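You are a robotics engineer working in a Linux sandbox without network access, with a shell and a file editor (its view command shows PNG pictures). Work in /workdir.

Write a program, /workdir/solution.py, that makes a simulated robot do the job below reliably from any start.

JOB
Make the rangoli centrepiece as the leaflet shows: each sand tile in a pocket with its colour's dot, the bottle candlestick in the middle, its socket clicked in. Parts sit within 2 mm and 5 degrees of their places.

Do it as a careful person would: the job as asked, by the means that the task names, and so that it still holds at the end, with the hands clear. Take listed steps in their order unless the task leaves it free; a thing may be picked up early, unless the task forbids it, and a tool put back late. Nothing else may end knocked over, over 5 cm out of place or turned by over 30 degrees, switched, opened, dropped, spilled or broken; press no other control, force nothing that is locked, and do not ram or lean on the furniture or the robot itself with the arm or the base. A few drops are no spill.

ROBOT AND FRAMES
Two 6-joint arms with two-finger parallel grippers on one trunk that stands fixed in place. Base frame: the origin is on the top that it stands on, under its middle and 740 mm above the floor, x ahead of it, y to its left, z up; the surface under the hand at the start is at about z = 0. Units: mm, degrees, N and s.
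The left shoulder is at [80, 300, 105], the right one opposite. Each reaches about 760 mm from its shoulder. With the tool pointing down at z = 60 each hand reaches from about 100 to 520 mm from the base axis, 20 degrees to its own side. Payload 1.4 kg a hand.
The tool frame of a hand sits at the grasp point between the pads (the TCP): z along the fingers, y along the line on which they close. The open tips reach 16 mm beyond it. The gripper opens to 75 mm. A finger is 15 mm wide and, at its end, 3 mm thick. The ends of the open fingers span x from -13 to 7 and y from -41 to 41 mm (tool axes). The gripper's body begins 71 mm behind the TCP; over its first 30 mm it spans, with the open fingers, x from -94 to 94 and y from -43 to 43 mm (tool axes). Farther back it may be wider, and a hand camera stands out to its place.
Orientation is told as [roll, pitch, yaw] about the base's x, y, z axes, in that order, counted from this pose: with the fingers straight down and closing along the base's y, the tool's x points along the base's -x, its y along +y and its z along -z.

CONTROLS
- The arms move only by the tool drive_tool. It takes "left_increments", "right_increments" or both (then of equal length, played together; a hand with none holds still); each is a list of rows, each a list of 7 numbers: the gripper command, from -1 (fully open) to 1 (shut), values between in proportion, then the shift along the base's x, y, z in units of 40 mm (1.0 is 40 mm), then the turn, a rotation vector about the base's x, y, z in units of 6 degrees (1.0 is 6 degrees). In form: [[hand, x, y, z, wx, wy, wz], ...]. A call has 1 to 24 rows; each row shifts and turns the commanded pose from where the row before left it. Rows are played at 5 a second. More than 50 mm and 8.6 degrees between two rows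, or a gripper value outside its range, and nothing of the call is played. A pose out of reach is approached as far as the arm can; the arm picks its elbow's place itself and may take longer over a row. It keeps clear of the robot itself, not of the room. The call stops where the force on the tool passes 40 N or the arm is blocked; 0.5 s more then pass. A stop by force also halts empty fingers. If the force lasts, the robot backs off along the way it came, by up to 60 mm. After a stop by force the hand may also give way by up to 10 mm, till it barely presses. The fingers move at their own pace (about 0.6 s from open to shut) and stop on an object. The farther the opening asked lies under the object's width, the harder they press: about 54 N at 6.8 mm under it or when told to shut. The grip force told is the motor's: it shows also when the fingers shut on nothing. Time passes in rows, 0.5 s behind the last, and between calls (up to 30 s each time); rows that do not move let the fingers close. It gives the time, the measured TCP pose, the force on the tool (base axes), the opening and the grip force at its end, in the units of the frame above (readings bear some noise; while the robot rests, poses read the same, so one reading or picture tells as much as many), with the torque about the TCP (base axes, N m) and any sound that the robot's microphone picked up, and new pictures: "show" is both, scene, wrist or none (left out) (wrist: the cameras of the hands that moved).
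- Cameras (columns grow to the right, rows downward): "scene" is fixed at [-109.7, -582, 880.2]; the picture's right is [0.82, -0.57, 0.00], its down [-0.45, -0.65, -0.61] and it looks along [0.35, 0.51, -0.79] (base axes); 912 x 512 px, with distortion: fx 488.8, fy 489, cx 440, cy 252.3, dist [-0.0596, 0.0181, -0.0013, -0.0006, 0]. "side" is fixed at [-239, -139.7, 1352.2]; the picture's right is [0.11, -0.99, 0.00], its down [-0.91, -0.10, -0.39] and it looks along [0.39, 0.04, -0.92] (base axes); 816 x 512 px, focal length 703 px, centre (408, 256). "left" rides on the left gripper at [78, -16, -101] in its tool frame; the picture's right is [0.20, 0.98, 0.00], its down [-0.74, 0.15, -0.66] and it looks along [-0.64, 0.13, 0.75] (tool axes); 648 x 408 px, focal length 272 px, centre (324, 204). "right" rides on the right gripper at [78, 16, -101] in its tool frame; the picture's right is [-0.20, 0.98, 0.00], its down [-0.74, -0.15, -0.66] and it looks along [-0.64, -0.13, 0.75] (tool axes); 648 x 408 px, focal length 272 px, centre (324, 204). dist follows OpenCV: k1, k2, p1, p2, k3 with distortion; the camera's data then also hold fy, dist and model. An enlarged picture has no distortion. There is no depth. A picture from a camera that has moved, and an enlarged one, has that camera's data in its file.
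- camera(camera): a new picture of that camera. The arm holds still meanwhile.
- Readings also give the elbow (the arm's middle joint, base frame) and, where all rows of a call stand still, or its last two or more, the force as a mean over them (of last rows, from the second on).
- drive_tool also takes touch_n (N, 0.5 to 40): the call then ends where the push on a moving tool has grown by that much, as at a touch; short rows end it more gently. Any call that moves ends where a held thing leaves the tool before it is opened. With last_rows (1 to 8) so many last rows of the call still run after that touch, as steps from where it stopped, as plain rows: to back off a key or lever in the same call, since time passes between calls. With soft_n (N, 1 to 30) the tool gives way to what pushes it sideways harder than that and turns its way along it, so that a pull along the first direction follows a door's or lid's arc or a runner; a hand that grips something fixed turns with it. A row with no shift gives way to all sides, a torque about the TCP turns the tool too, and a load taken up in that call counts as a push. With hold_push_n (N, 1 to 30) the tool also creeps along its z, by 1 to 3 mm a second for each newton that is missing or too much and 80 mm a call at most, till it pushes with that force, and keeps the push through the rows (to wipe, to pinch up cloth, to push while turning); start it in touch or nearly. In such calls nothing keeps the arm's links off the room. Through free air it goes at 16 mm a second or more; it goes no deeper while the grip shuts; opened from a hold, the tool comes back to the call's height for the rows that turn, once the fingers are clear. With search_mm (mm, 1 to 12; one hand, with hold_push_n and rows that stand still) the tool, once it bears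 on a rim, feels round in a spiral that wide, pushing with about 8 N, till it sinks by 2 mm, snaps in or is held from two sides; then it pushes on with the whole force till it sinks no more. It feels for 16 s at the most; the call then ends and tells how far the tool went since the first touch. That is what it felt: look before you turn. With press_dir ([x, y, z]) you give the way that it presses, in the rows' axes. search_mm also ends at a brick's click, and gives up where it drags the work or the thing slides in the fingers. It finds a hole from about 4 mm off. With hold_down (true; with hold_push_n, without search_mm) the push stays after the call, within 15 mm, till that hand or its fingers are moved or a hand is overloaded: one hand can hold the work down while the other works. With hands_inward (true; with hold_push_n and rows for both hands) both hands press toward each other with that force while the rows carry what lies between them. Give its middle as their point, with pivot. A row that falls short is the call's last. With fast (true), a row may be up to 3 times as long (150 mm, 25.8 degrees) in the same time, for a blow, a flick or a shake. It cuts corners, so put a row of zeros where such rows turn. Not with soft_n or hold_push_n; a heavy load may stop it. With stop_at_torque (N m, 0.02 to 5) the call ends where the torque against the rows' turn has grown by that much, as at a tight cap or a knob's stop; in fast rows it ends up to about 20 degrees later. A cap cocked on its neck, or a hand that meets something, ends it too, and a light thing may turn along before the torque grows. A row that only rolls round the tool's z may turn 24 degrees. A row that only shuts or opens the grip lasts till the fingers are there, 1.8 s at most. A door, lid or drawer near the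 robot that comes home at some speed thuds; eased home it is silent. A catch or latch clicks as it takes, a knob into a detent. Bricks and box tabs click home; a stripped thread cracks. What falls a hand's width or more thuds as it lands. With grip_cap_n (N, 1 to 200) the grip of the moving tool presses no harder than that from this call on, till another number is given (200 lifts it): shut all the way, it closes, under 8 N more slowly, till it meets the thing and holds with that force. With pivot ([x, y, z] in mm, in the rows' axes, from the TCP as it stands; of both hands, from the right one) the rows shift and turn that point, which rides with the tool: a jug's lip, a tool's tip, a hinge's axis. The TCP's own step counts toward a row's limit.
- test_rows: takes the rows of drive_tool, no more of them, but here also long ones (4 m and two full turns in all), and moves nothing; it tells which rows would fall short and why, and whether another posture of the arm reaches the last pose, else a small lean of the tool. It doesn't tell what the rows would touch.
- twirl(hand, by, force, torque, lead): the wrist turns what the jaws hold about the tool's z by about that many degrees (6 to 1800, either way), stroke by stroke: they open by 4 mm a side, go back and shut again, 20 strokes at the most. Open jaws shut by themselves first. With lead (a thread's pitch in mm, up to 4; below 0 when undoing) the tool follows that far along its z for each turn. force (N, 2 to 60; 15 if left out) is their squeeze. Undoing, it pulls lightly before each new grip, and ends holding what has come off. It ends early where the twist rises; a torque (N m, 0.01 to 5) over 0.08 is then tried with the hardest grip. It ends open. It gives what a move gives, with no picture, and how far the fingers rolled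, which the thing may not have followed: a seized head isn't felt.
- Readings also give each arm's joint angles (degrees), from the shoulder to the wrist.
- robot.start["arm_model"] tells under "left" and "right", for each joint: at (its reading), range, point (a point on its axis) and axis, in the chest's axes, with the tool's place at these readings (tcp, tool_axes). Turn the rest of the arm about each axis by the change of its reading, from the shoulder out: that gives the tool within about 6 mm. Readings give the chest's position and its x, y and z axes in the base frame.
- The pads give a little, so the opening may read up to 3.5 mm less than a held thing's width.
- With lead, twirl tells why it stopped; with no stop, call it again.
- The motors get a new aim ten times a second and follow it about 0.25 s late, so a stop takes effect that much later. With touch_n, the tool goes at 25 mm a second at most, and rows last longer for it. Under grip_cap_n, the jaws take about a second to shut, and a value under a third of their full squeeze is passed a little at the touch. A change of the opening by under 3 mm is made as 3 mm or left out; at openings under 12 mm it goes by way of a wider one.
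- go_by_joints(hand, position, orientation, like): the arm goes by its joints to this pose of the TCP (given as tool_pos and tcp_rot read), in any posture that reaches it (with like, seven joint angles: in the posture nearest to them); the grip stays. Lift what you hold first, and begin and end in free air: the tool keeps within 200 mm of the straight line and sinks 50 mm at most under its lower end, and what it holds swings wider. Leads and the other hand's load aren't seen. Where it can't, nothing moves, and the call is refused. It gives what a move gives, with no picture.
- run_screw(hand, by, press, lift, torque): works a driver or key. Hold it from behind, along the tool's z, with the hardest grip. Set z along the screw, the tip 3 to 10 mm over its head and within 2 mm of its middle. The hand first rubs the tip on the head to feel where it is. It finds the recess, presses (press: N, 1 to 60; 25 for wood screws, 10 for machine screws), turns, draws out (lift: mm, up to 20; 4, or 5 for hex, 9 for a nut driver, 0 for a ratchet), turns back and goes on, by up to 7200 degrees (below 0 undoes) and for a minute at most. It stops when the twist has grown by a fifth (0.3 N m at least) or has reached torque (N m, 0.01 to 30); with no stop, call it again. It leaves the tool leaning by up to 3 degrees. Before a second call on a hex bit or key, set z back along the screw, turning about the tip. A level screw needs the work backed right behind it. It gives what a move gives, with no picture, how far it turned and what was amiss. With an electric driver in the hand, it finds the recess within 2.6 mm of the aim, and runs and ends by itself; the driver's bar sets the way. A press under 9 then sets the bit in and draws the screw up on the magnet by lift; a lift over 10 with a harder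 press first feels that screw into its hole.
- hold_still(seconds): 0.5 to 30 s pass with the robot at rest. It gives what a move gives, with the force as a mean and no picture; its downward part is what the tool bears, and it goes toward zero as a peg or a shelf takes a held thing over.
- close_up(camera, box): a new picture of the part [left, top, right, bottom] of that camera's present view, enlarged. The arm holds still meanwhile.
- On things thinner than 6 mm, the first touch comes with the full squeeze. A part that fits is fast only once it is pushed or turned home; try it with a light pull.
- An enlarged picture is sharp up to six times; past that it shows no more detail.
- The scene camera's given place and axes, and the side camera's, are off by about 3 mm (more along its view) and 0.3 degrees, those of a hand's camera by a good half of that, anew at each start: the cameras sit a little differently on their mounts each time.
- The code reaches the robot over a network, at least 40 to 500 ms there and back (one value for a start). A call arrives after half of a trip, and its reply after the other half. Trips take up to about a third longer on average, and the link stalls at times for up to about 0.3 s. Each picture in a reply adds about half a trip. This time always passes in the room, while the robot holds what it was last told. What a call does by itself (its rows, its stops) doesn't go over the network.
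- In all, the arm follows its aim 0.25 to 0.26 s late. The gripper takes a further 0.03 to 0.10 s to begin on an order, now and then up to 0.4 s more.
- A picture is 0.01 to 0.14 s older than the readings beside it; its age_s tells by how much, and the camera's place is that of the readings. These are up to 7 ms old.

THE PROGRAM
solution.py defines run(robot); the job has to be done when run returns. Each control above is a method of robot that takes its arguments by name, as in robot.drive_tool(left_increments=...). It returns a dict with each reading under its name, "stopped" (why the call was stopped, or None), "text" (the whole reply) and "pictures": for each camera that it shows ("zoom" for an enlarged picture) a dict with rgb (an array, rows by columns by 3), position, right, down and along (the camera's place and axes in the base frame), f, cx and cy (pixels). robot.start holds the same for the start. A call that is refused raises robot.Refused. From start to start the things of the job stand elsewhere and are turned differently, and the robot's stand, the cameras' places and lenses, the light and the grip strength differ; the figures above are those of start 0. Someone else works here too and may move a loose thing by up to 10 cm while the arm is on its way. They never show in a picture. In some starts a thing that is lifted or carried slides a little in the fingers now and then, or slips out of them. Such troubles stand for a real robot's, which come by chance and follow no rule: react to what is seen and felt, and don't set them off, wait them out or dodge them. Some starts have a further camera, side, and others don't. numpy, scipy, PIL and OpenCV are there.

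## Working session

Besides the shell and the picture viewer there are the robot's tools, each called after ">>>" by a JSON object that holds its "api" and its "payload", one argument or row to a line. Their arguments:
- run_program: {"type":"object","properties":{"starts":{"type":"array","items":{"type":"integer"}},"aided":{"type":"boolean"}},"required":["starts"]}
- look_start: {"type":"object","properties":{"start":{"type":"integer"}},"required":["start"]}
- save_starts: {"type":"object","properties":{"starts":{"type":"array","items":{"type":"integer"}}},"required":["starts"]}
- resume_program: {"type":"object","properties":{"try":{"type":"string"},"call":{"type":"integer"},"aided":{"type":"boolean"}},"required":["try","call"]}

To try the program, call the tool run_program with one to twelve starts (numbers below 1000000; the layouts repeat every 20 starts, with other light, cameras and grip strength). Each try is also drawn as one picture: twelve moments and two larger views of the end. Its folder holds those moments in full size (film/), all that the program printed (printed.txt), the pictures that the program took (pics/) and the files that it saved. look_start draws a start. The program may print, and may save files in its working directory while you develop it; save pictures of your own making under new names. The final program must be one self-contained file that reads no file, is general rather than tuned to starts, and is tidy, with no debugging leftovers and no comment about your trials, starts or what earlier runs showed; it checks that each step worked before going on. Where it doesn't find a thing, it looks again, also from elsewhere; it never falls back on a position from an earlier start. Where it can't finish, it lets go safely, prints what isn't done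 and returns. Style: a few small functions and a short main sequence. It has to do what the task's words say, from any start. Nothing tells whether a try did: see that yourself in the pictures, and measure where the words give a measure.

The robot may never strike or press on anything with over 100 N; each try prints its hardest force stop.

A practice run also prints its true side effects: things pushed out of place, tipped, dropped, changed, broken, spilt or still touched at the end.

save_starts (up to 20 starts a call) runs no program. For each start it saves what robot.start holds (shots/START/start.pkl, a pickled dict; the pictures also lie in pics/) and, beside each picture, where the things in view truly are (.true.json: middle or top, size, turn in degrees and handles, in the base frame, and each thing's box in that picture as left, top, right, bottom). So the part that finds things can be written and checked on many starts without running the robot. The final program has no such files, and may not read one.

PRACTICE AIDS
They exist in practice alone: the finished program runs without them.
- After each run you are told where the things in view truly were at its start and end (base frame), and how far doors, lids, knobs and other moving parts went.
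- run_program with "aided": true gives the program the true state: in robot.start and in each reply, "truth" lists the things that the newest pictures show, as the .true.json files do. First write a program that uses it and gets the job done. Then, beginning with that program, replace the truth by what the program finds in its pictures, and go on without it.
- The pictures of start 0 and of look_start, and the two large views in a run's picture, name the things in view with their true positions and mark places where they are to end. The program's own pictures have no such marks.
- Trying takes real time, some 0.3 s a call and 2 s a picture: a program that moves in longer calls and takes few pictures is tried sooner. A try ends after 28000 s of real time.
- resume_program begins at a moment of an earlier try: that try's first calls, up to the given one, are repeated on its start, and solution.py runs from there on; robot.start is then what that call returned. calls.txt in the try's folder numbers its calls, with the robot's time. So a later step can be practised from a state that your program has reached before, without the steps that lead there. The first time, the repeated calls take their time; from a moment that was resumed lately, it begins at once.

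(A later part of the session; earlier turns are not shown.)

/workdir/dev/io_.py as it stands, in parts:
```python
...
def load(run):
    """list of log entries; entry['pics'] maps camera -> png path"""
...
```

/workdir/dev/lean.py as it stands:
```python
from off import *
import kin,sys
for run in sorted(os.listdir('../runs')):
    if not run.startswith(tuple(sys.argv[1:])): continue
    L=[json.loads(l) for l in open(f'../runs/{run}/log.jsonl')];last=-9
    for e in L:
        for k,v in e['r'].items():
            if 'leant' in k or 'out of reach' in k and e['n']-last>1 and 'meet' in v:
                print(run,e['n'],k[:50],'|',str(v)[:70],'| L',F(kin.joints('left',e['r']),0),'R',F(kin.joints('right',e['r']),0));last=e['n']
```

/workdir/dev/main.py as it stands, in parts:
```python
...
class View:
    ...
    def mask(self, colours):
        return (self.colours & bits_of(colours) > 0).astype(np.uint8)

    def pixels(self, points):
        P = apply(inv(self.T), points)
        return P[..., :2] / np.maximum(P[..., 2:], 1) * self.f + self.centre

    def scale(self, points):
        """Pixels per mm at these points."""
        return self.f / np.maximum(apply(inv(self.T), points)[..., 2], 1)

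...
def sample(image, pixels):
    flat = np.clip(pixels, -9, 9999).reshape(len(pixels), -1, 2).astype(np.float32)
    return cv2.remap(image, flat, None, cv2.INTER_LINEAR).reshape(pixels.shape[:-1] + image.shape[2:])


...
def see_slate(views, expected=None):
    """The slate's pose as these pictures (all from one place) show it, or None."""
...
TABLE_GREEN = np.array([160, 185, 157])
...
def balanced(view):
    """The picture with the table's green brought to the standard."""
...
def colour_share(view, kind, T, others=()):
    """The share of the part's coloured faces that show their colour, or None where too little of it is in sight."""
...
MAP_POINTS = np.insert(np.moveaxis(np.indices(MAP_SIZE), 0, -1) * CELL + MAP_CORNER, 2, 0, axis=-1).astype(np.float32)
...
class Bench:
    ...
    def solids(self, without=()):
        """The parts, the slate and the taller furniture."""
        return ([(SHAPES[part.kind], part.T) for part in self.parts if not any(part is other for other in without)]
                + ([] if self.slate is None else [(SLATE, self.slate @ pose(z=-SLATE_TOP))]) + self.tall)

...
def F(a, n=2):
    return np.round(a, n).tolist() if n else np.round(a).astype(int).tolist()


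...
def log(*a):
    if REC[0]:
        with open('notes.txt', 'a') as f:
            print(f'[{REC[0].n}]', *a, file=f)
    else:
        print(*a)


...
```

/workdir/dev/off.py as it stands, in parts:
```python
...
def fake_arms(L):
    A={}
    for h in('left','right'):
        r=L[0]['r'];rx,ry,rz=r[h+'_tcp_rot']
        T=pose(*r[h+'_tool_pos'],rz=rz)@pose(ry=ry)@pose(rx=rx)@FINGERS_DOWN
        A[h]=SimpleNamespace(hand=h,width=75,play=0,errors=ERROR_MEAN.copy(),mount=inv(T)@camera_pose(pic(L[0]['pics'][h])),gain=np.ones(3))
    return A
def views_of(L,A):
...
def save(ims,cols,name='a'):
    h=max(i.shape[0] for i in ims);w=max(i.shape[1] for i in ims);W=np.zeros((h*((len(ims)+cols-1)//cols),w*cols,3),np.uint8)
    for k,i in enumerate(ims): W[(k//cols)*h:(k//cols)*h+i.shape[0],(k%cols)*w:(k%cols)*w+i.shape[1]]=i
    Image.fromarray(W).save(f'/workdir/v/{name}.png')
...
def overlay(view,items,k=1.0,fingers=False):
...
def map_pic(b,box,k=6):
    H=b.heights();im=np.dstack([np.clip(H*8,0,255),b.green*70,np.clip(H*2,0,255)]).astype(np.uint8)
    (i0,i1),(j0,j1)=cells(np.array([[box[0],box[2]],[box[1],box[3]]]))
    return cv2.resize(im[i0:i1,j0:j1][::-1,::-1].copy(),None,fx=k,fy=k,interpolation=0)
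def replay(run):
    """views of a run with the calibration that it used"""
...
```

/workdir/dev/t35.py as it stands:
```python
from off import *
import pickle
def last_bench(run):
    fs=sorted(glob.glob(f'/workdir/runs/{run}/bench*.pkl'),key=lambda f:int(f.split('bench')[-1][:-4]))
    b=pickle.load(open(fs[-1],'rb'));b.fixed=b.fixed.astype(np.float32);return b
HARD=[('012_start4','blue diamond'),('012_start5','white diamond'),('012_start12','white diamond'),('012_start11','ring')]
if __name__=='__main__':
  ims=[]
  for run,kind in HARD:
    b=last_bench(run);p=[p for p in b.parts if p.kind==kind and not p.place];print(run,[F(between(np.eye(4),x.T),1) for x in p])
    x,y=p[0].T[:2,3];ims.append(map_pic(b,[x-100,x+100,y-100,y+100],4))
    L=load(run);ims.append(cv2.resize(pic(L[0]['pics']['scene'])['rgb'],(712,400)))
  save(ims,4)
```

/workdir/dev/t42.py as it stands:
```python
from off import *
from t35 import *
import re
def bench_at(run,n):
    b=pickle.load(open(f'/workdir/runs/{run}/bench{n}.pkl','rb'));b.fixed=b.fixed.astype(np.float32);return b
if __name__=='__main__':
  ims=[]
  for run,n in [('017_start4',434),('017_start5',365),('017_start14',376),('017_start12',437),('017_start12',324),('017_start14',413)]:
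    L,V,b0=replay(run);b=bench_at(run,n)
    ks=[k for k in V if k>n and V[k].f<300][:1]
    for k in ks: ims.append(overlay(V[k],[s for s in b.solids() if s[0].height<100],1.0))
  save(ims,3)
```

View /workdir/v/a.png

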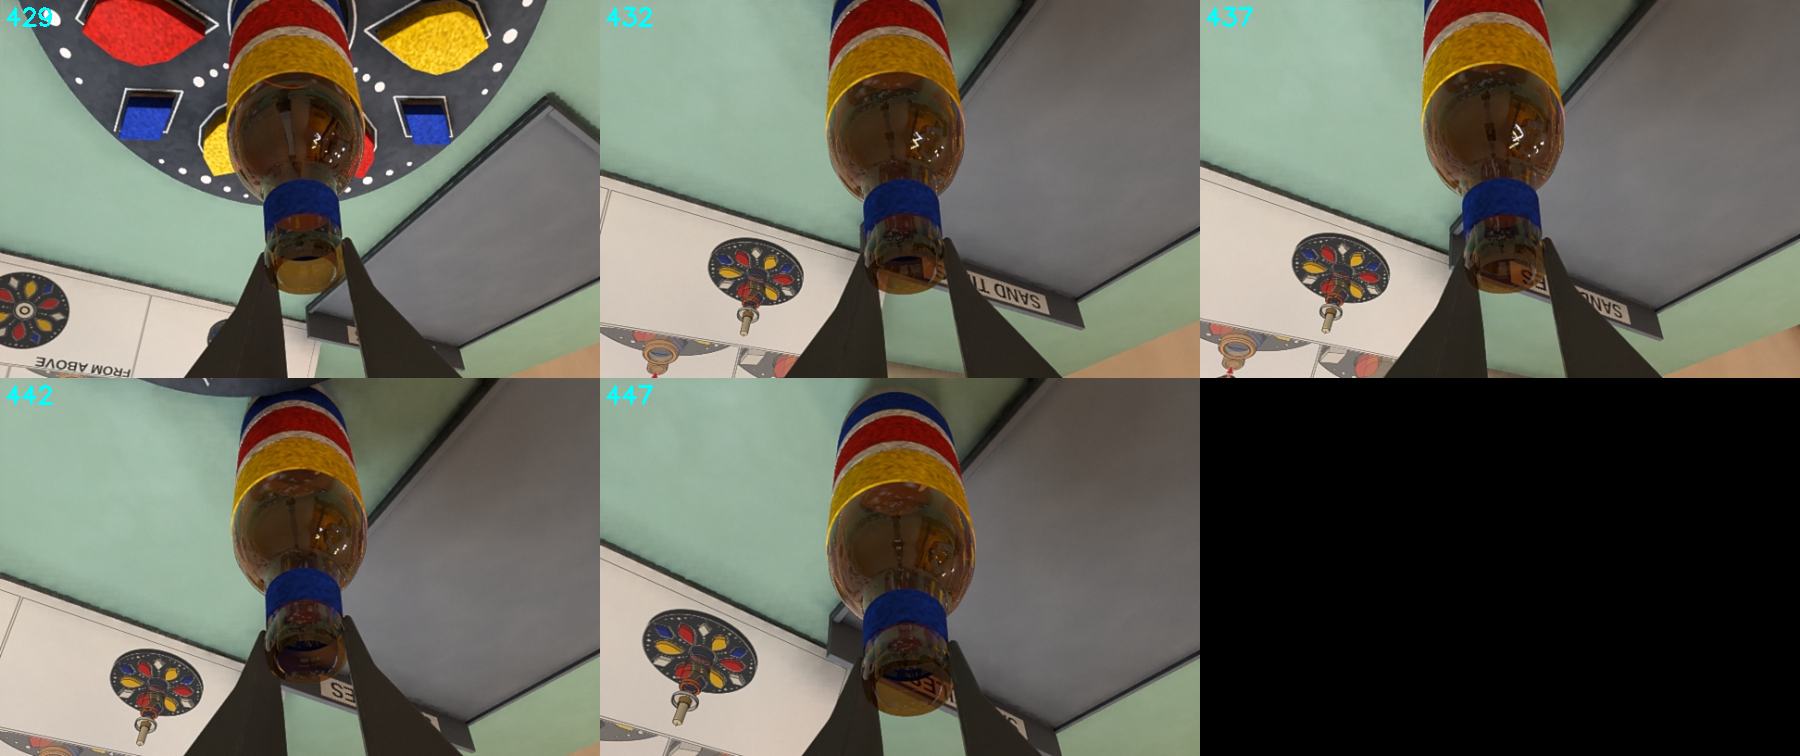

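```bash
cd /workdir/dev; cat held.py; python held.py 013 014 015 016 017 018 019 | cut -c1-200; sed -n '/^\[392\]/,/^\[470\]/p' ../runs/019_start22/notes.txt | cut -c1-220 | head -5; awk -F'[][]' '$2>=385 && $2<=445' ../runs/019_start22/notes.txt | cut -c1-220; python lean.py 019 | cut -c1-250
```

```text
import re,glob,ast,numpy as np,sys
for f in sorted(glob.glob(f'/workdir/runs/{sys.argv[1]}_*/notes.txt')):
    kind=''
    for l in open(f):
        if 'MOVE' in l: kind=' '.join(l.split()[2:4])
        m=re.match(r'\[(\d+)\]\s+held (\[.*\]) (.*)',l)
        if m:
            v=np.array(ast.literal_eval(m[2]))
            if np.linalg.norm(v[:3])>2.5 or abs(v[3:]).max()>4 or float(m[3])<.6: print(f.split('/')[-2],m[1],kind,v.round(1),m[3])
[387]  at [-0.67, 0.23, -0.3, -0.05, -0.17, 0.16] 0.9
[387] MOVE white diamond left [267, 326, 6] -> home [295, 2, 14] 3.7 21 [1, -1, 128, 54, 1, 23] [-53, 35, 77, 67, 2, 9]
[390]  at [-0.62, 0.18, 0.5, 0.1, -0.11, -0.16] 0.96
[393]  grasp [-0.06, -0.47, -0.54, -0.11, -0.02, -0.01]
[394]  width 19.5
[397]  held [-0.77, 0.18, -0.02, 0.25, -0.23, 0.9] 0.92
[398]  slate [0.27, 0.33, -0.01, 0.01, -0.05, 0.03]
[400]  over [0.16, 0.18, 9.1, -0.17, 0.04, 0.39]
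[401]  down [-0.84, -0.58, -1.02, -0.21, 0.13, 0.29] [1.3, 0.6, 6.8] 
[406]  at [-1.53, 1.17, 4.3, 0.26, -0.21, 1.28] 0.78
[406] MOVE white diamond right [630, -131, 0] -> home [365, -146, 14] 14.3 34 [13, 59, 43, 48, -15, -23] [33, 1, 127, 25, 21, 33]
[410] TROUBLE the right arm was stopped: stopped in row 8 (right hand): the force on the tool passed its limit at 54 N (the readings are from after the stop); the commanded pose is now the measured one
[410] MOVE white diamond left [203, 181, 0] -> home [459, -11, 14] 14.5 24 [-27, -25, 147, 45, 26, 57] [-41, 40, 71, 45, -14, -36]
[416]  at [-0.34, 0.17, 0.49, -0.23, 0.0, 0.01] 0.75
[419]  grasp [-0.4, -0.6, 0.11, 0.05, 0.08, -0.12]
[420]  width 24.1
[422] TROUBLE the fingers missed the white diamond
[422] search ['white diamond'] [203, 181, 0]
[424] MOVE white diamond right [295, -405, 0] -> home [365, -146, 14] 3.5 21 [-32, 8, 119, 55, 1, 46] [29, 27, 91, 64, 0, -24]
[427]  at [1.96, -4.16, 0.28, 0.03, -0.1, -6.08] 0.35
[427] TROUBLE the white diamond is not where it was
[427] search ['white diamond'] [295, -405, 0]
[429] search ['white diamond'] [345, -393, 0]
[431] search ['white diamond'] [249, -442, 0]
[433] search ['white diamond'] [76, -700, 0]
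[435] MOVE white diamond right [591, -210, 0] -> home [459, -11, 14] 5.0 14 [9, 58, 41, 63, 0, 0] [34, 43, 65, 55, -7, -20]
[436] TROUBLE the right arm was stopped: stopped in row 9 (right hand): the arm was blocked (forearm on something outside); the commanded pose is now the measured one
[436] MOVE white diamond right [591, -210, 0] -> home [365, -146, 14] 6.5 25 [16, 56, 47, 64, 33, 64] [20, 0, 128, 23, -19, -28]
[437] TROUBLE the right arm was stopped: stopped in row 3 (right hand): the arm was blocked; the commanded pose is now the measured one
[437] MOVE white diamond right [591, -210, 0] -> home [365, -146, 14] 6.5 6 [12, 49, 59, 50, 15, 30] [19, 11, 113, 46, -25, -62]
[438] TROUBLE the right arm was stopped: stopped in row 6 (right hand): the arm was blocked; the commanded pose is now the measured one
[438] MOVE white diamond right [591, -210, 0] -> home [459, -11, 14] 6.7 16 [9, 39, 79, 29, 0, 0] [32, 30, 90, 29, -13, -19]
[441] gone white diamond [630, -131, 0]
[441] TROUBLE something has been moved
[441] search ['white diamond'] [630, -131, 0]
[443] gone dish [643, -245, 0]
[443] gone white diamond [591, -210, 0]
[443] search ['white diamond', 'dish'] [591, -210, 0]
019_start22 436 the right forearm leant on something, up to 25 N |  | L [43, -55, 115, 80, -2, -2] R [-99, 10, 105, 73, -35, 79]
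019_start22 437 the right forearm leant on something, up to 23 N |  | L [43, -55, 115, 80, -2, -2] R [-98, 10, 104, 76, -34, 79]
019_start22 438 the right forearm leant on something, up to 15 N |  | L [43, -55, 115, 80, -2, -2] R [-88, 7, 101, 73, -30, 74]
019_start22 465 the right forearm leant on something, up to 35 N |  | L [43, -55, 115, 80, -2, -2] R [-52, 22, 79, 64, 2, -86]
019_start22 466 the right forearm leant on something, up to 14 N |  | L [43, -55, 115, 80, -2, -2] R [41, -12, 120, 71, 29, -49]
019_start22 724 the right forearm leant on something, up to 43 N |  | L [49, -55, 115, 80, 2, 3] R [-109, 10, 95, 76, -34, 53]
019_start22 725 the right forearm leant on something, up to 31 N |  | L [49, -55, 115, 80, 2, 3] R [-55, -18, 128, 77, -26, 57]
```

```bash
cd /workdir/dev; for r in 013 014 015 016 017 018 019; do python held.py $r | cut -c1-200; done; grep -E "parts|slate \[[0-9]{3}" ../runs/019_start22/notes.txt | cut -c1-900; sed -n 1,14p ../runs/019_start22/notes.txt | cut -c1-150; python - <<'E'
from off import *
from t42 import bench_at
b=bench_at('019_start22',406)
print(b.arms[0].walls)
for p in b.parts: print(p.kind,F(p.T[:3,3],0),round(float(p.score),2),bool(p.place))
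ims=[map_pic(b,(-100,740,-780,780),1.2)]
ims.append(cv2.resize(np.array(Image.open('../runs/019_start22/film/00_0s.png').convert('RGB')),None,fx=1,fy=1))
save(ims,2)
E
```

```text
017_start10 290 white diamond [-1.2  0.8  2.1  1.1 -1.1  0.2] 0.84
017_start12 353 white diamond [-0.  -0.1 -0.  -0.2  0.2  0. ] 0.59
017_start14 245 yellow petal [-2.6 -1.5 -0.5  0.4 -0.3  0.1] 0.73
018_start24 458 blue diamond [-4.6  0.2 -1.6 -0.2 -3.5  0. ] -0.03
018_start25 412 white diamond [-0.2 -0.   1.   0.2  3.4 -1.8] -0.03
018_start32 178 yellow petal [ 3.2 -0.3  0.7 -0.2  0.5 -0.5] 0.9
018_start32 405 white diamond [ 0.1  0.2  0.1 -0.2 -1.   0.4] 0.59
018_start32 415 white diamond [-0.2 -0.3  0.1  0.1 -0.6 -0.6] 0.54
018_start34 524 white diamond [ 6.3 -0.2  0.1 -0.2 -3.3  0.2] -0.12
019_start21 429 bottle right [ 0.4  0.   0.  -0.6  1.8  0.7] 0.19
019_start21 432 bottle right [-0.4 -0.8 -4.8 -0.1  3.4  0.2] 0.29
019_start21 437 bottle right [ 1.   0.4 -2.  -0.7 -0.   0.9] 0.15
019_start21 442 bottle right [-8.  -0.9 17.2 -0.1 -5.4 -1. ] 0.64
019_start21 447 bottle right [-3.   0.2  0.7 -0.1 -1.2 -0.2] 0.83
019_start22 282 yellow petal [-2.8  0.3 -2.9  0.1 -0.1  0.4] -0.03
019_start22 563 white diamond [ 6.4 -0.2  1.4 -0.1 -1.4 -0.7] 0.08
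019_start22 754 candle right [-0.7 -0.   0.4  0.1  0.8 -0.5] 0.52
019_start26 506 dish right [-1.9  1.2 -1.3 -0.2 -0.1  0.2] 0.58
019_start27 132 red petal [-2.  -1.3 -0.8 -0.4  0.4 -0.3] 0.81
019_start27 263 white diamond [-2.4 -1.1 -0.6 -0.   0.2 -1.1] 0.95
019_start30 447 ring right [ 4.7 -0.   3.6  0.2 -0.  -0.3] -0.05
[65] slate [372.57, -52.81, 20.0, 0.0, 0.0, 55.31]
[93] slate [373.09, -51.72, 20.0, 0.0, 0.0, 55.41]
[93] parts [('bottle', [440, -282, 0], 0, 0.8), ('dish', [643, -245, 0], 0, 0.75), ('ring', [331, -273, 0], 0, 0.8), ('yellow petal', [267, 151, 6], 177, 0.98), ('yellow petal', [450, 151, 6], -8, 0.89), ('yellow petal', [359, 210, 6], 172, 0.99), ('red petal', [359, 326, 6], 10, 0.99), ('red petal', [450, 267, 6], 10, 0.94), ('red petal', [266, 268, 6], -8, 0.74), ('white diamond', [203, 181, 0], 120, 0.92), ('white diamond', [267, 326, 6], 6, 0.95), ('white diamond', [630, -131, 0], 132, 0.71), ('blue diamond', [198, 68, 0], 85, 0.97), ('blue diamond', [358, 266, 6], 12, 0.98), ('blue diamond', [452, 210, 6], 8, 0.99), ('socket', [423, -428, 0], 0, 0.72)]
[65] cal 12 1.9 [0.6, 0.6, 0.7, 0.7]
[65] slate [372.57, -52.81, 20.0, 0.0, 0.0, 55.31]
[93] cal 22 1.9 [0.9, 1.0, 1.0, 1.4]
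[93] slate [373.09, -51.72, 20.0, 0.0, 0.0, 55.41]
[93] parts [('bottle', [440, -282, 0], 0, 0.8), ('dish', [643, -245, 0], 0, 0.75), ('ring', [331, -273, 0], 0, 0.8), ('yellow petal', [267, 151, 6], 1
[93] search ['candle'] [76, -700, 0]
[95] search ['candle'] [268, -306, 0]
[97] MOVE yellow petal left [267, 151, 6] -> home [343, 12, 14] 3.2 12 [-32, 8, 118, 54, 1, -32] [-47, 40, 70, 70, 1, 14]
[102]  at [-0.52, -0.03, 0.28, 0.08, -0.12, -0.3] 0.94
[106]  grasp [0.25, -0.28, -0.71, -0.2, -0.13, -0.01]
[107]  width 28.4
[110]  held [0.2, -0.08, 0.04, 0.25, 0.33, 0.6] 0.96
[111]  slate [-0.06, 0.02, -0.3, 0.05, -0.04, -0.03]
[119]  over [-0.06, -0.05, 9.13, -0.03, -0.07, -0.09]
(np.float32(758.0), np.float32(-800.0), 650)
bottle [440, -282, 0] 0.8 False
dish [643, -245, 0] 0.75 False
ring [331, -273, 0] 0.8 False
white diamond [203, 181, 0] 0.92 False
white diamond [630, -131, 0] 0.71 False
blue diamond [452, 210, 6] 0.99 False
socket [423, -428, 0] 0.72 False
candle [302, -337, 0] 0.98 False
yellow petal [343, 12, 14] 0.98 True
red petal [413, 6, 14] 0.99 True
yellow petal [333, -109, 14] 0.99 True
red petal [303, -46, 14] 0.74 True
red petal [403, -115, 14] 0.94 True
yellow petal [443, -57, 14] 0.99 True
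blue diamond [287, -92, 14] 0.97 True
blue diamond [381, 43, 14] 0.98 True
white diamond [295, 2, 14] 0.95 True
```

View /workdir/v/a.png

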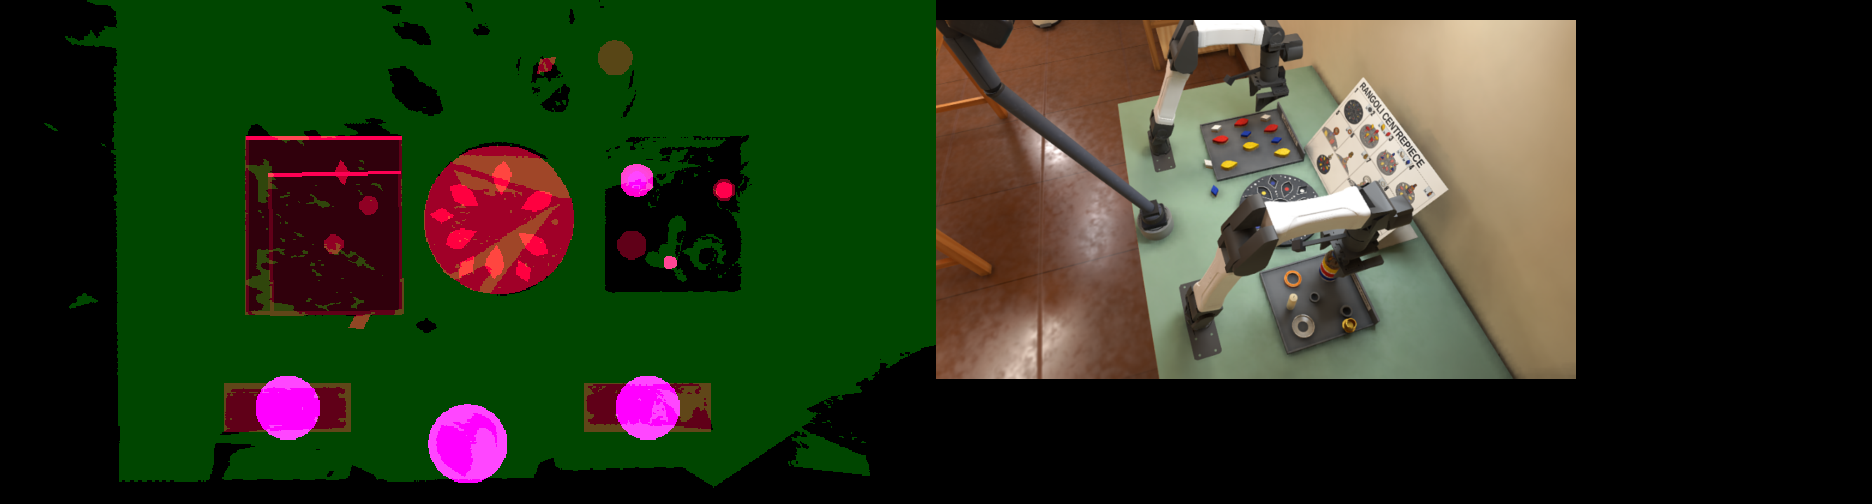

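```bash
cd /workdir/dev; python - <<'E'
from off import *
L,V,b0=replay('019_start22')
ims=[]
for n,v in V.items():
    if n>93: break
    m=v.mask('green');print(n,v.arm.hand,v.f>300,F(v.arm.gain),round(m.mean(),2))
    im=v.rgb.copy();e=cv2.erode(m,None)>0;im[e]=(im[e]*.5+np.array([127,0,127])).astype(np.uint8)
    im=cv2.resize(im,(324,204),interpolation=cv2.INTER_AREA);cv2.putText(im,str(n),(5,25),0,.8,(0,255,255),2);ims.append(im)
save(ims[:36],6)
E
```

```text
4 left False [0.95, 1.01, 1.11] 0.23
6 left False [1.05, 1.1, 1.17] 0.27
8 left False [0.99, 1.03, 1.09] 0.23
10 left False [1.04, 1.06, 1.11] 0.3
12 left False [1.1, 1.11, 1.15] 0.26
14 left False [1.21, 1.24, 1.31] 0.25
16 left False [1.07, 1.1, 1.16] 0.25
18 left False [1.1, 1.16, 1.26] 0.31
20 left False [1.09, 1.15, 1.26] 0.26
22 left False [1.01, 1.08, 1.2] 0.17
25 right False [1.3, 1.23, 1.17] 0.5
27 right False [1.35, 1.25, 1.14] 0.51
29 right False [1.28, 1.09, 0.97] 0.57
31 right False [1.36, 1.17, 1.08] 0.33
33 right False [1.37, 1.06, 0.91] 0.29
35 right False [1.4, 1.17, 1.12] 0.19
37 right False [1.27, 1.13, 1.0] 0.55
39 right False [1.42, 1.29, 1.19] 0.44
41 right False [1.36, 1.15, 1.09] 0.53
43 right False [1.42, 1.23, 1.1] 0.54
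47 left True [0.94, 0.93, 0.94] 0.41
49 left True [1.04, 1.05, 1.07] 0.15
52 left True [1.05, 1.05, 1.07] 0.35
54 left True [1.06, 1.06, 1.08] 0.33
58 right True [1.54, 1.11, 0.93] 0.39
61 right True [1.38, 1.0, 0.84] 0.35
63 right True [1.39, 1.0, 0.84] 0.37
65 right True [1.32, 0.98, 0.83] 0.21
70 left True [1.14, 1.14, 1.16] 0.21
72 left True [1.02, 1.02, 1.05] 0.23
75 left True [1.08, 1.09, 1.1] 0.27
77 left True [1.07, 1.07, 1.09] 0.18
79 left True [1.1, 1.09, 1.09] 0.25
84 right True [1.46, 1.06, 0.9] 0.35
86 right True [1.43, 1.03, 0.86] 0.31
88 right True [1.33, 0.96, 0.81] 0.4
91 right True [1.67, 1.19, 1.0] 0.23
93 right True [1.61, 1.17, 0.99] 0.17
```

View /workdir/v/a.png

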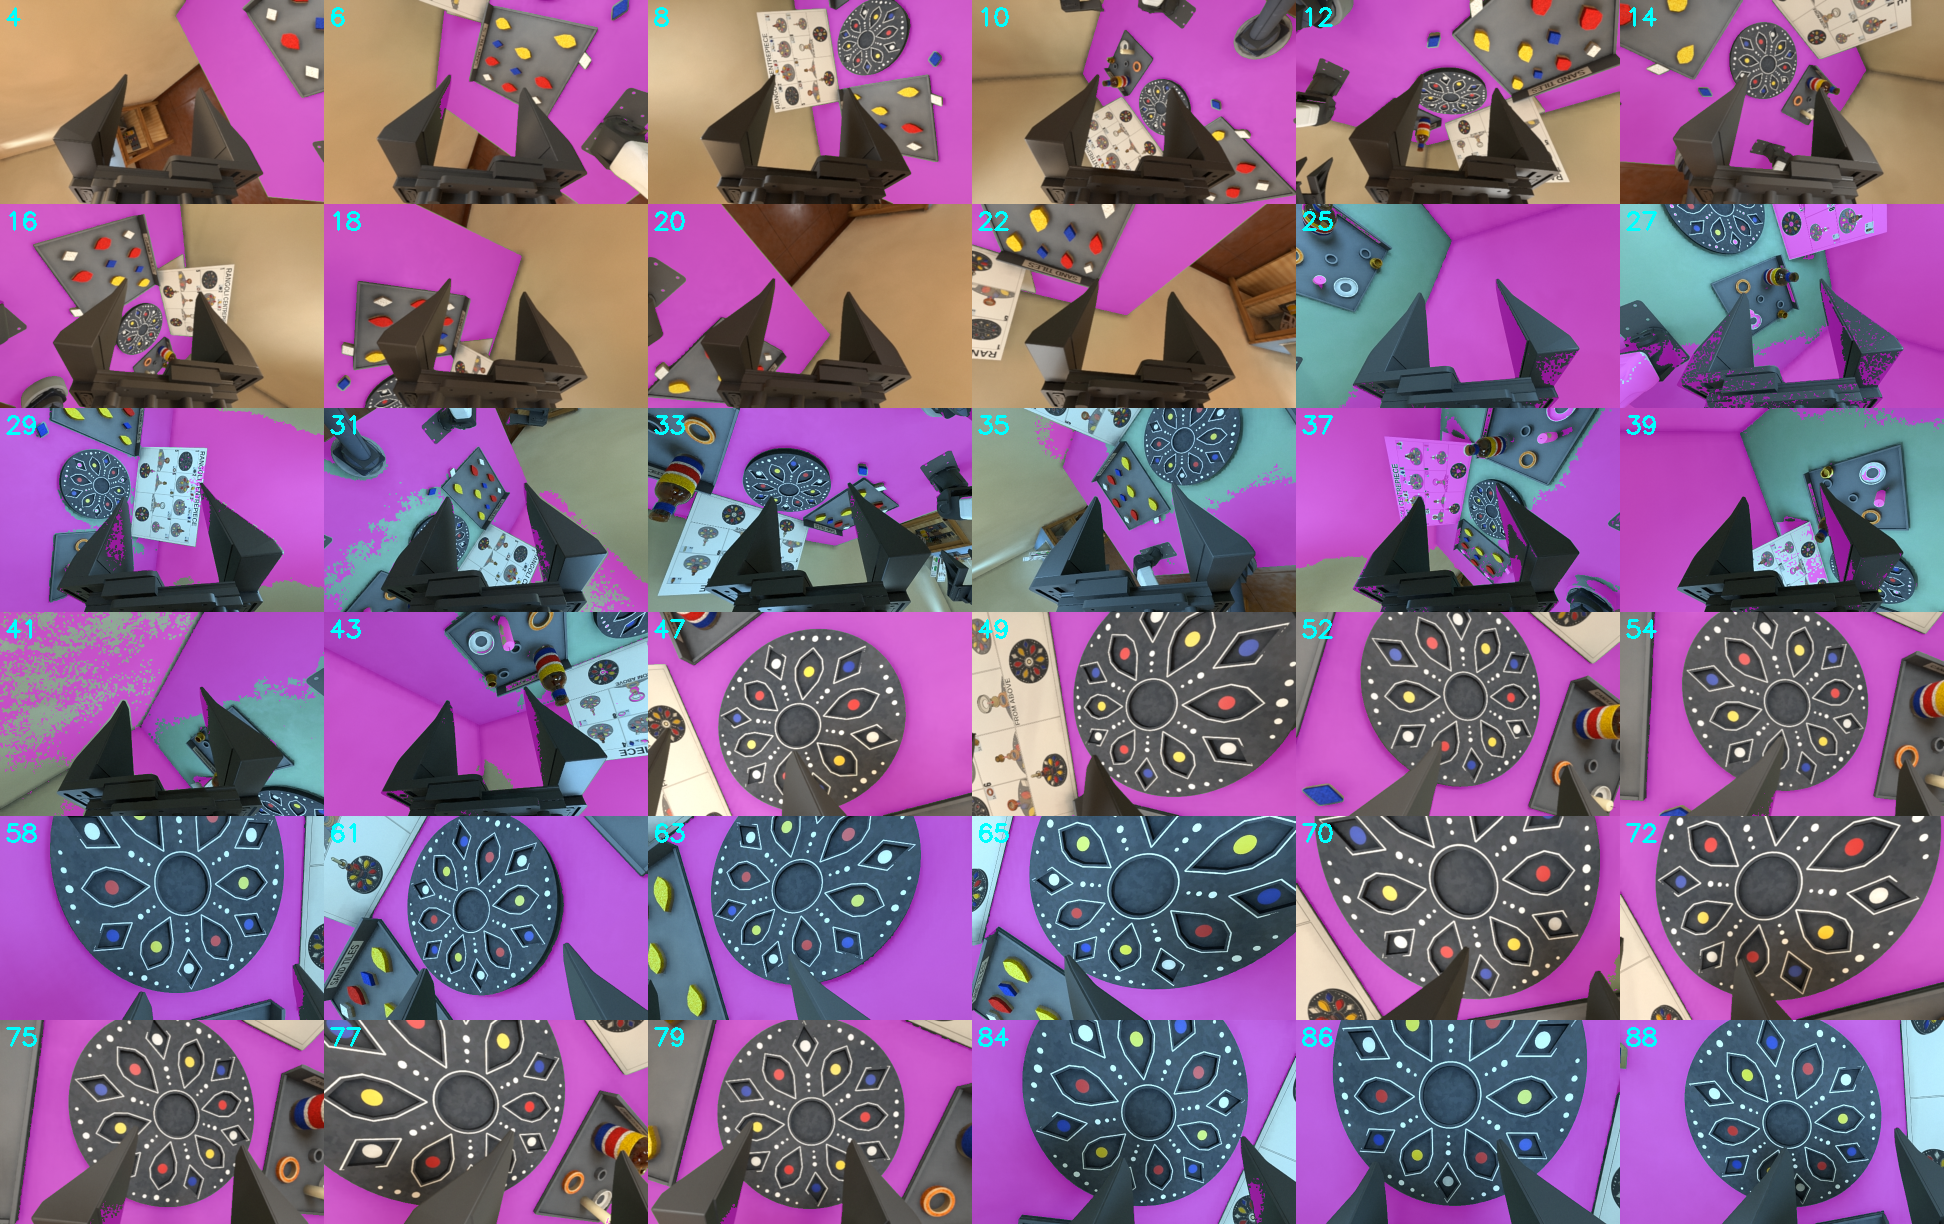

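```bash
cd /workdir/dev; cat > t53.py <<'E'
from off import *
import sys
seen=set()
pts=MAP_POINTS[120:325:3,150:650:3]
for run in sorted(os.listdir('../runs'),reverse=True):
    s=run.split('start')[1]
    if s in seen or not os.path.exists(f'../runs/{run}/log.jsonl') or not glob.glob(f'../runs/{run}/bench*.pkl') or run<'010': continue
    try:
        L=load(run)[:95];A=fake_arms(L);V=views_of(L,A)
    except Exception as e: print(run,e);continue
    if L[0]['r']['time_s']>0.1: continue
    seen.add(s);out=[]
    for h in A:
        vs=[v for v in V.values() if v.arm is A[h]]
        px=np.vstack([sample(v.rgb,v.pixels(pts)).reshape(-1,3) for v in vs[:10]]).astype(float)
        px=px[px.max(1)>0];br=px.max(1)
        g=TABLE_GREEN/np.median(px[br>.7*np.percentile(br,90)],0)
        ref=[]
        for v in vs[10:]:
            if v.f>300: balanced(v);ref.append(A[h].gain/A[h].gain[1])
        out.append(f'{h} {F(g/g[1])} g {g[1]:.2f} diff {F(np.median(ref,0)-g/g[1]) if ref else None}')
    print(run,*out,flush=True)
E
python t53.py
```

```text
019_start35 left [1.03, 1.0, 0.97] g 1.13 diff [0.04, 0.0, -0.04] right [1.03, 1.0, 0.97] g 1.21 diff [0.04, 0.0, -0.02]
019_start33 left [1.08, 1.0, 0.97] g 0.99 diff [0.04, 0.0, -0.02] right [0.99, 1.0, 1.02] g 1.05 diff [0.05, 0.0, -0.03]
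019_start31 left [0.97, 1.0, 1.04] g 1.13 diff [0.04, 0.0, -0.04] right [0.96, 1.0, 1.02] g 1.06 diff [0.04, 0.0, -0.02]
019_start30 left [0.96, 1.0, 1.03] g 1.04 diff [0.03, 0.0, -0.03] right [0.95, 1.0, 1.06] g 1.08 diff [0.04, 0.0, -0.03]
019_start29 left [0.98, 1.0, 1.1] g 1.04 diff [0.04, 0.0, -0.03] right [1.03, 1.0, 0.99] g 1.16 diff [0.04, 0.0, -0.01]
019_start28 left [0.93, 1.0, 1.03] g 1.04 diff [0.04, 0.0, -0.03] right [0.96, 1.0, 1.02] g 1.08 diff [0.03, 0.0, -0.02]
019_start27 left [0.95, 1.0, 1.04] g 0.97 diff [0.04, 0.0, -0.02] right [0.9, 1.0, 1.07] g 1.14 diff [0.04, 0.0, -0.02]
019_start26 left [0.99, 1.0, 0.99] g 1.00 diff [0.04, 0.0, -0.03] right [1.01, 1.0, 0.95] g 0.99 diff [0.03, 0.0, -0.01]
019_start22 left [0.96, 1.0, 1.05] g 1.11 diff [0.04, 0.0, -0.04] right [1.34, 1.0, 0.87] g 1.09 diff [0.04, 0.0, -0.03]
019_start21 left [1.03, 1.0, 0.99] g 1.13 diff [0.04, 0.0, -0.04] right [0.98, 1.0, 1.0] g 1.16 diff [0.03, 0.0, -0.03]
019_start20 left [0.95, 1.0, 1.07] g 1.17 diff [0.04, 0.0, -0.04] right [0.96, 1.0, 1.06] g 1.16 diff [0.03, 0.0, -0.02]
018_start39 left [1.0, 1.0, 0.98] g 1.01 diff [0.03, 0.0, -0.02] right [1.0, 1.0, 0.94] g 1.17 diff [0.05, 0.0, 0.01]
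018_start38 left [0.97, 1.0, 0.99] g 1.01 diff [0.03, 0.0, -0.01] right [0.99, 1.0, 1.0] g 1.09 diff [0.02, 0.0, -0.01]
018_start37 left [0.96, 1.0, 1.0] g 1.27 diff [0.02, 0.0, 0.01] right [0.97, 1.0, 1.0] g 1.24 diff [0.02, 0.0, 0.01]
018_start36 left [0.96, 1.0, 1.06] g 1.18 diff [0.05, 0.0, -0.04] right [1.01, 1.0, 1.04] g 1.08 diff [0.03, 0.0, -0.03]
018_start34 left [1.0, 1.0, 0.98] g 1.06 diff [0.05, 0.0, -0.04] right [1.02, 1.0, 0.97] g 1.11 diff [0.03, 0.0, -0.01]
018_start32 left [0.96, 1.0, 1.1] g 1.18 diff [0.04, 0.0, -0.06] right [0.94, 1.0, 1.08] g 1.14 diff [0.03, 0.0, -0.03]
018_start25 left [0.97, 1.0, 1.06] g 0.98 diff [0.04, 0.0, -0.02] right [0.96, 1.0, 1.06] g 1.20 diff [0.03, 0.0, -0.02]
018_start24 left [0.97, 1.0, 1.04] g 1.13 diff [0.05, 0.0, -0.03] right [1.0, 1.0, 1.01] g 1.13 diff [0.03, 0.0, -0.01]
017_start8 left [0.98, 1.0, 1.03] g 1.01 diff [0.04, 0.0, -0.04] right [1.02, 1.0, 1.0] g 1.03 diff [0.03, 0.0, -0.02]
017_start5 left [1.0, 1.0, 1.0] g 0.98 diff [0.04, 0.0, -0.02] right [0.99, 1.0, 1.0] g 1.03 diff [0.04, 0.0, -0.03]
017_start4 left [0.99, 1.0, 1.04] g 1.05 diff [0.03, 0.0, -0.03] right [0.97, 1.0, 1.03] g 1.01 diff [0.04, 0.0, -0.02]
017_start15 left [0.96, 1.0, 1.01] g 0.97 diff [0.04, 0.0, -0.02] right [0.98, 1.0, 1.03] g 1.00 diff [0.05, 0.0, -0.02]
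017_start14 left [0.97, 1.0, 1.03] g 1.28 diff [0.04, 0.0, -0.04] right [1.0, 1.0, 0.99] g 1.09 diff [0.03, 0.0, -0.02]
017_start12 left [0.99, 1.0, 0.97] g 0.99 diff [0.04, 0.0, -0.03] right [0.99, 1.0, 0.98] g 1.09 diff [0.03, 0.0, -0.02]
017_start11 left [0.99, 1.0, 0.99] g 0.95 diff [0.04, 0.0, -0.03] right [1.0, 1.0, 0.97] g 1.15 diff [0.03, 0.0, -0.01]
017_start10 left [0.88, 1.0, 1.05] g 1.08 diff [0.04, 0.0, -0.05] right [0.99, 1.0, 0.98] g 0.95 diff [0.03, 0.0, -0.02]
012_start9 left [0.96, 1.0, 1.04] g 0.95 diff [0.04, 0.0, -0.04] right [0.96, 1.0, 1.03] g 0.98 diff [0.03, 0.0, -0.01]
012_start7 left [0.99, 1.0, 0.97] g 1.08 diff [0.05, 0.0, -0.04] right [0.94, 1.0, 0.99] g 1.03 diff [0.04, 0.0, -0.03]
012_start6 left [0.92, 1.0, 1.07] g 1.05 diff [0.03, 0.0, -0.02] right [0.91, 1.0, 1.03] g 1.09 diff [0.04, 0.0, 0.01]
012_start2 left [0.92, 1.0, 1.07] g 1.02 diff [0.03, 0.0, -0.03] right [0.94, 1.0, 1.05] g 0.99 diff [0.04, 0.0, -0.03]
012_start13 left [0.92, 1.0, 1.07] g 0.97 diff [0.03, 0.0, -0.01] right [0.94, 1.0, 1.05] g 0.99 diff [0.03, 0.0, -0.04]
012_start1 left [1.01, 1.0, 1.0] g 1.13 diff [0.03, 0.0, -0.03] right [0.98, 1.0, 0.99] g 0.98 diff [0.04, 0.0, -0.03]
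012_start0 left [0.96, 1.0, 1.03] g 1.26 diff [0.03, 0.0, -0.03] right [0.99, 1.0, 1.0] g 1.13 diff [0.02, 0.0, -0.01]
011_start17 left [0.93, 1.0, 1.03] g 1.21 diff [0.05, 0.0, -0.01] right [1.03, 1.0, 0.96] g 1.13 diff [0.02, 0.0, 0.01]
```

```bash
cd /workdir/dev; python - <<'E'
from off import *
from t42 import bench_at
run='019_start30'
L,V,b0=replay(run);b=bench_at(run,492)
v=V[495];print(see_slate([v],b.slate))
for p in b.parts:
    if p.place: print(p.kind,F(p.T[:3,3],0),colour_share(v,p.kind,p.T,b.solids([p])),v.scale(p.T[:3,3]))
im=overlay(v,[s for s in b.solids() if s[0].height<200],2.5)
save([im],1)
E
```

```text
None
yellow petal [210, -83, 14] None 1.2211365417789921
red petal [266, -42, 14] None 0.9877371326361717
yellow petal [330, -70, 14] None 0.8278598636259461
red petal [338, -140, 14] 1.0 0.826482596469504
red petal [217, -153, 14] 0.0 1.2181422791163834
yellow petal [281, -181, 14] 0.6029412919301099 0.9838249702960795
blue diamond [218, -35, 14] None 1.1632604775415596
white diamond [312, -24, 14] None 0.8587585103384173
blue diamond [368, -101, 14] 0.42898247935534006 0.7580081283737903
blue diamond [236, -198, 14] 1.0 1.156892758126018
white diamond [179, -122, 14] None 1.4092267551559563
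white diamond [330, -188, 14] 0.30145854557993734 0.8552831900676421
bottle [274, -111, 14] None 0.9857771700225352
ring [274, -111, 122] None 1.220768348929343
```

>>> {"api": "save_starts", "payload": {
  "starts": [1000,1001,1002,1004,1005,1006,1007,1008,1009,1010,1011,1012,1013,1014,1015,1016,1017,1018,1019,1020]
}}

```text
shots/1000: start.pkl, pics/000_scene.true.json, pics/000_right.true.json, pics/000_left.true.json, pics/000_side.true.json
shots/1001: start.pkl, pics/000_scene.true.json, pics/000_right.true.json, pics/000_left.true.json, pics/000_side.true.json
shots/1002: start.pkl, pics/000_scene.true.json, pics/000_right.true.json, pics/000_left.true.json, pics/000_side.true.json
shots/1004: start.pkl, pics/000_scene.true.json, pics/000_right.true.json, pics/000_left.true.json, pics/000_side.true.json
shots/1005: start.pkl, pics/000_scene.true.json, pics/000_right.true.json, pics/000_left.true.json, pics/000_side.true.json
shots/1006: start.pkl, pics/000_scene.true.json, pics/000_right.true.json, pics/000_left.true.json, pics/000_side.true.json
shots/1007: start.pkl, pics/000_scene.true.json, pics/000_right.true.json, pics/000_left.true.json, pics/000_side.true.json
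shots/1008: start.pkl, pics/000_scene.true.json, pics/000_right.true.json, pics/000_left.true.json, pics/000_side.true.json
shots/1009: start.pkl, pics/000_scene.true.json, pics/000_right.true.json, pics/000_left.true.json, pics/000_side.true.json
shots/1010: start.pkl, pics/000_scene.true.json, pics/000_right.true.json, pics/000_left.true.json, pics/000_side.true.json
shots/1011: start.pkl, pics/000_scene.true.json, pics/000_right.true.json, pics/000_left.true.json, pics/000_side.true.json
shots/1012: start.pkl, pics/000_scene.true.json, pics/000_right.true.json, pics/000_left.true.json, pics/000_side.true.json
shots/1013: start.pkl, pics/000_scene.true.json, pics/000_right.true.json, pics/000_left.true.json, pics/000_side.true.json
shots/1014: start.pkl, pics/000_scene.true.json, pics/000_right.true.json, pics/000_left.true.json, pics/000_side.true.json
shots/1015: start.pkl, pics/000_scene.true.json, pics/000_right.true.json, pics/000_left.true.json, pics/000_side.true.json
shots/1016: start.pkl, pics/000_scene.true.json, pics/000_right.true.json, pics/000_left.true.json, pics/000_side.true.json
shots/1017: start.pkl, pics/000_scene.true.json, pics/000_right.true.json, pics/000_left.true.json, pics/000_side.true.json
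shots/1018: start.pkl, pics/000_scene.true.json, pics/000_right.true.json, pics/000_left.true.json, pics/000_side.true.json
shots/1019: start.pkl, pics/000_scene.true.json, pics/000_right.true.json, pics/000_left.true.json, pics/000_side.true.json
shots/1020: start.pkl, pics/000_scene.true.json, pics/000_right.true.json, pics/000_left.true.json, pics/000_side.true.json
```

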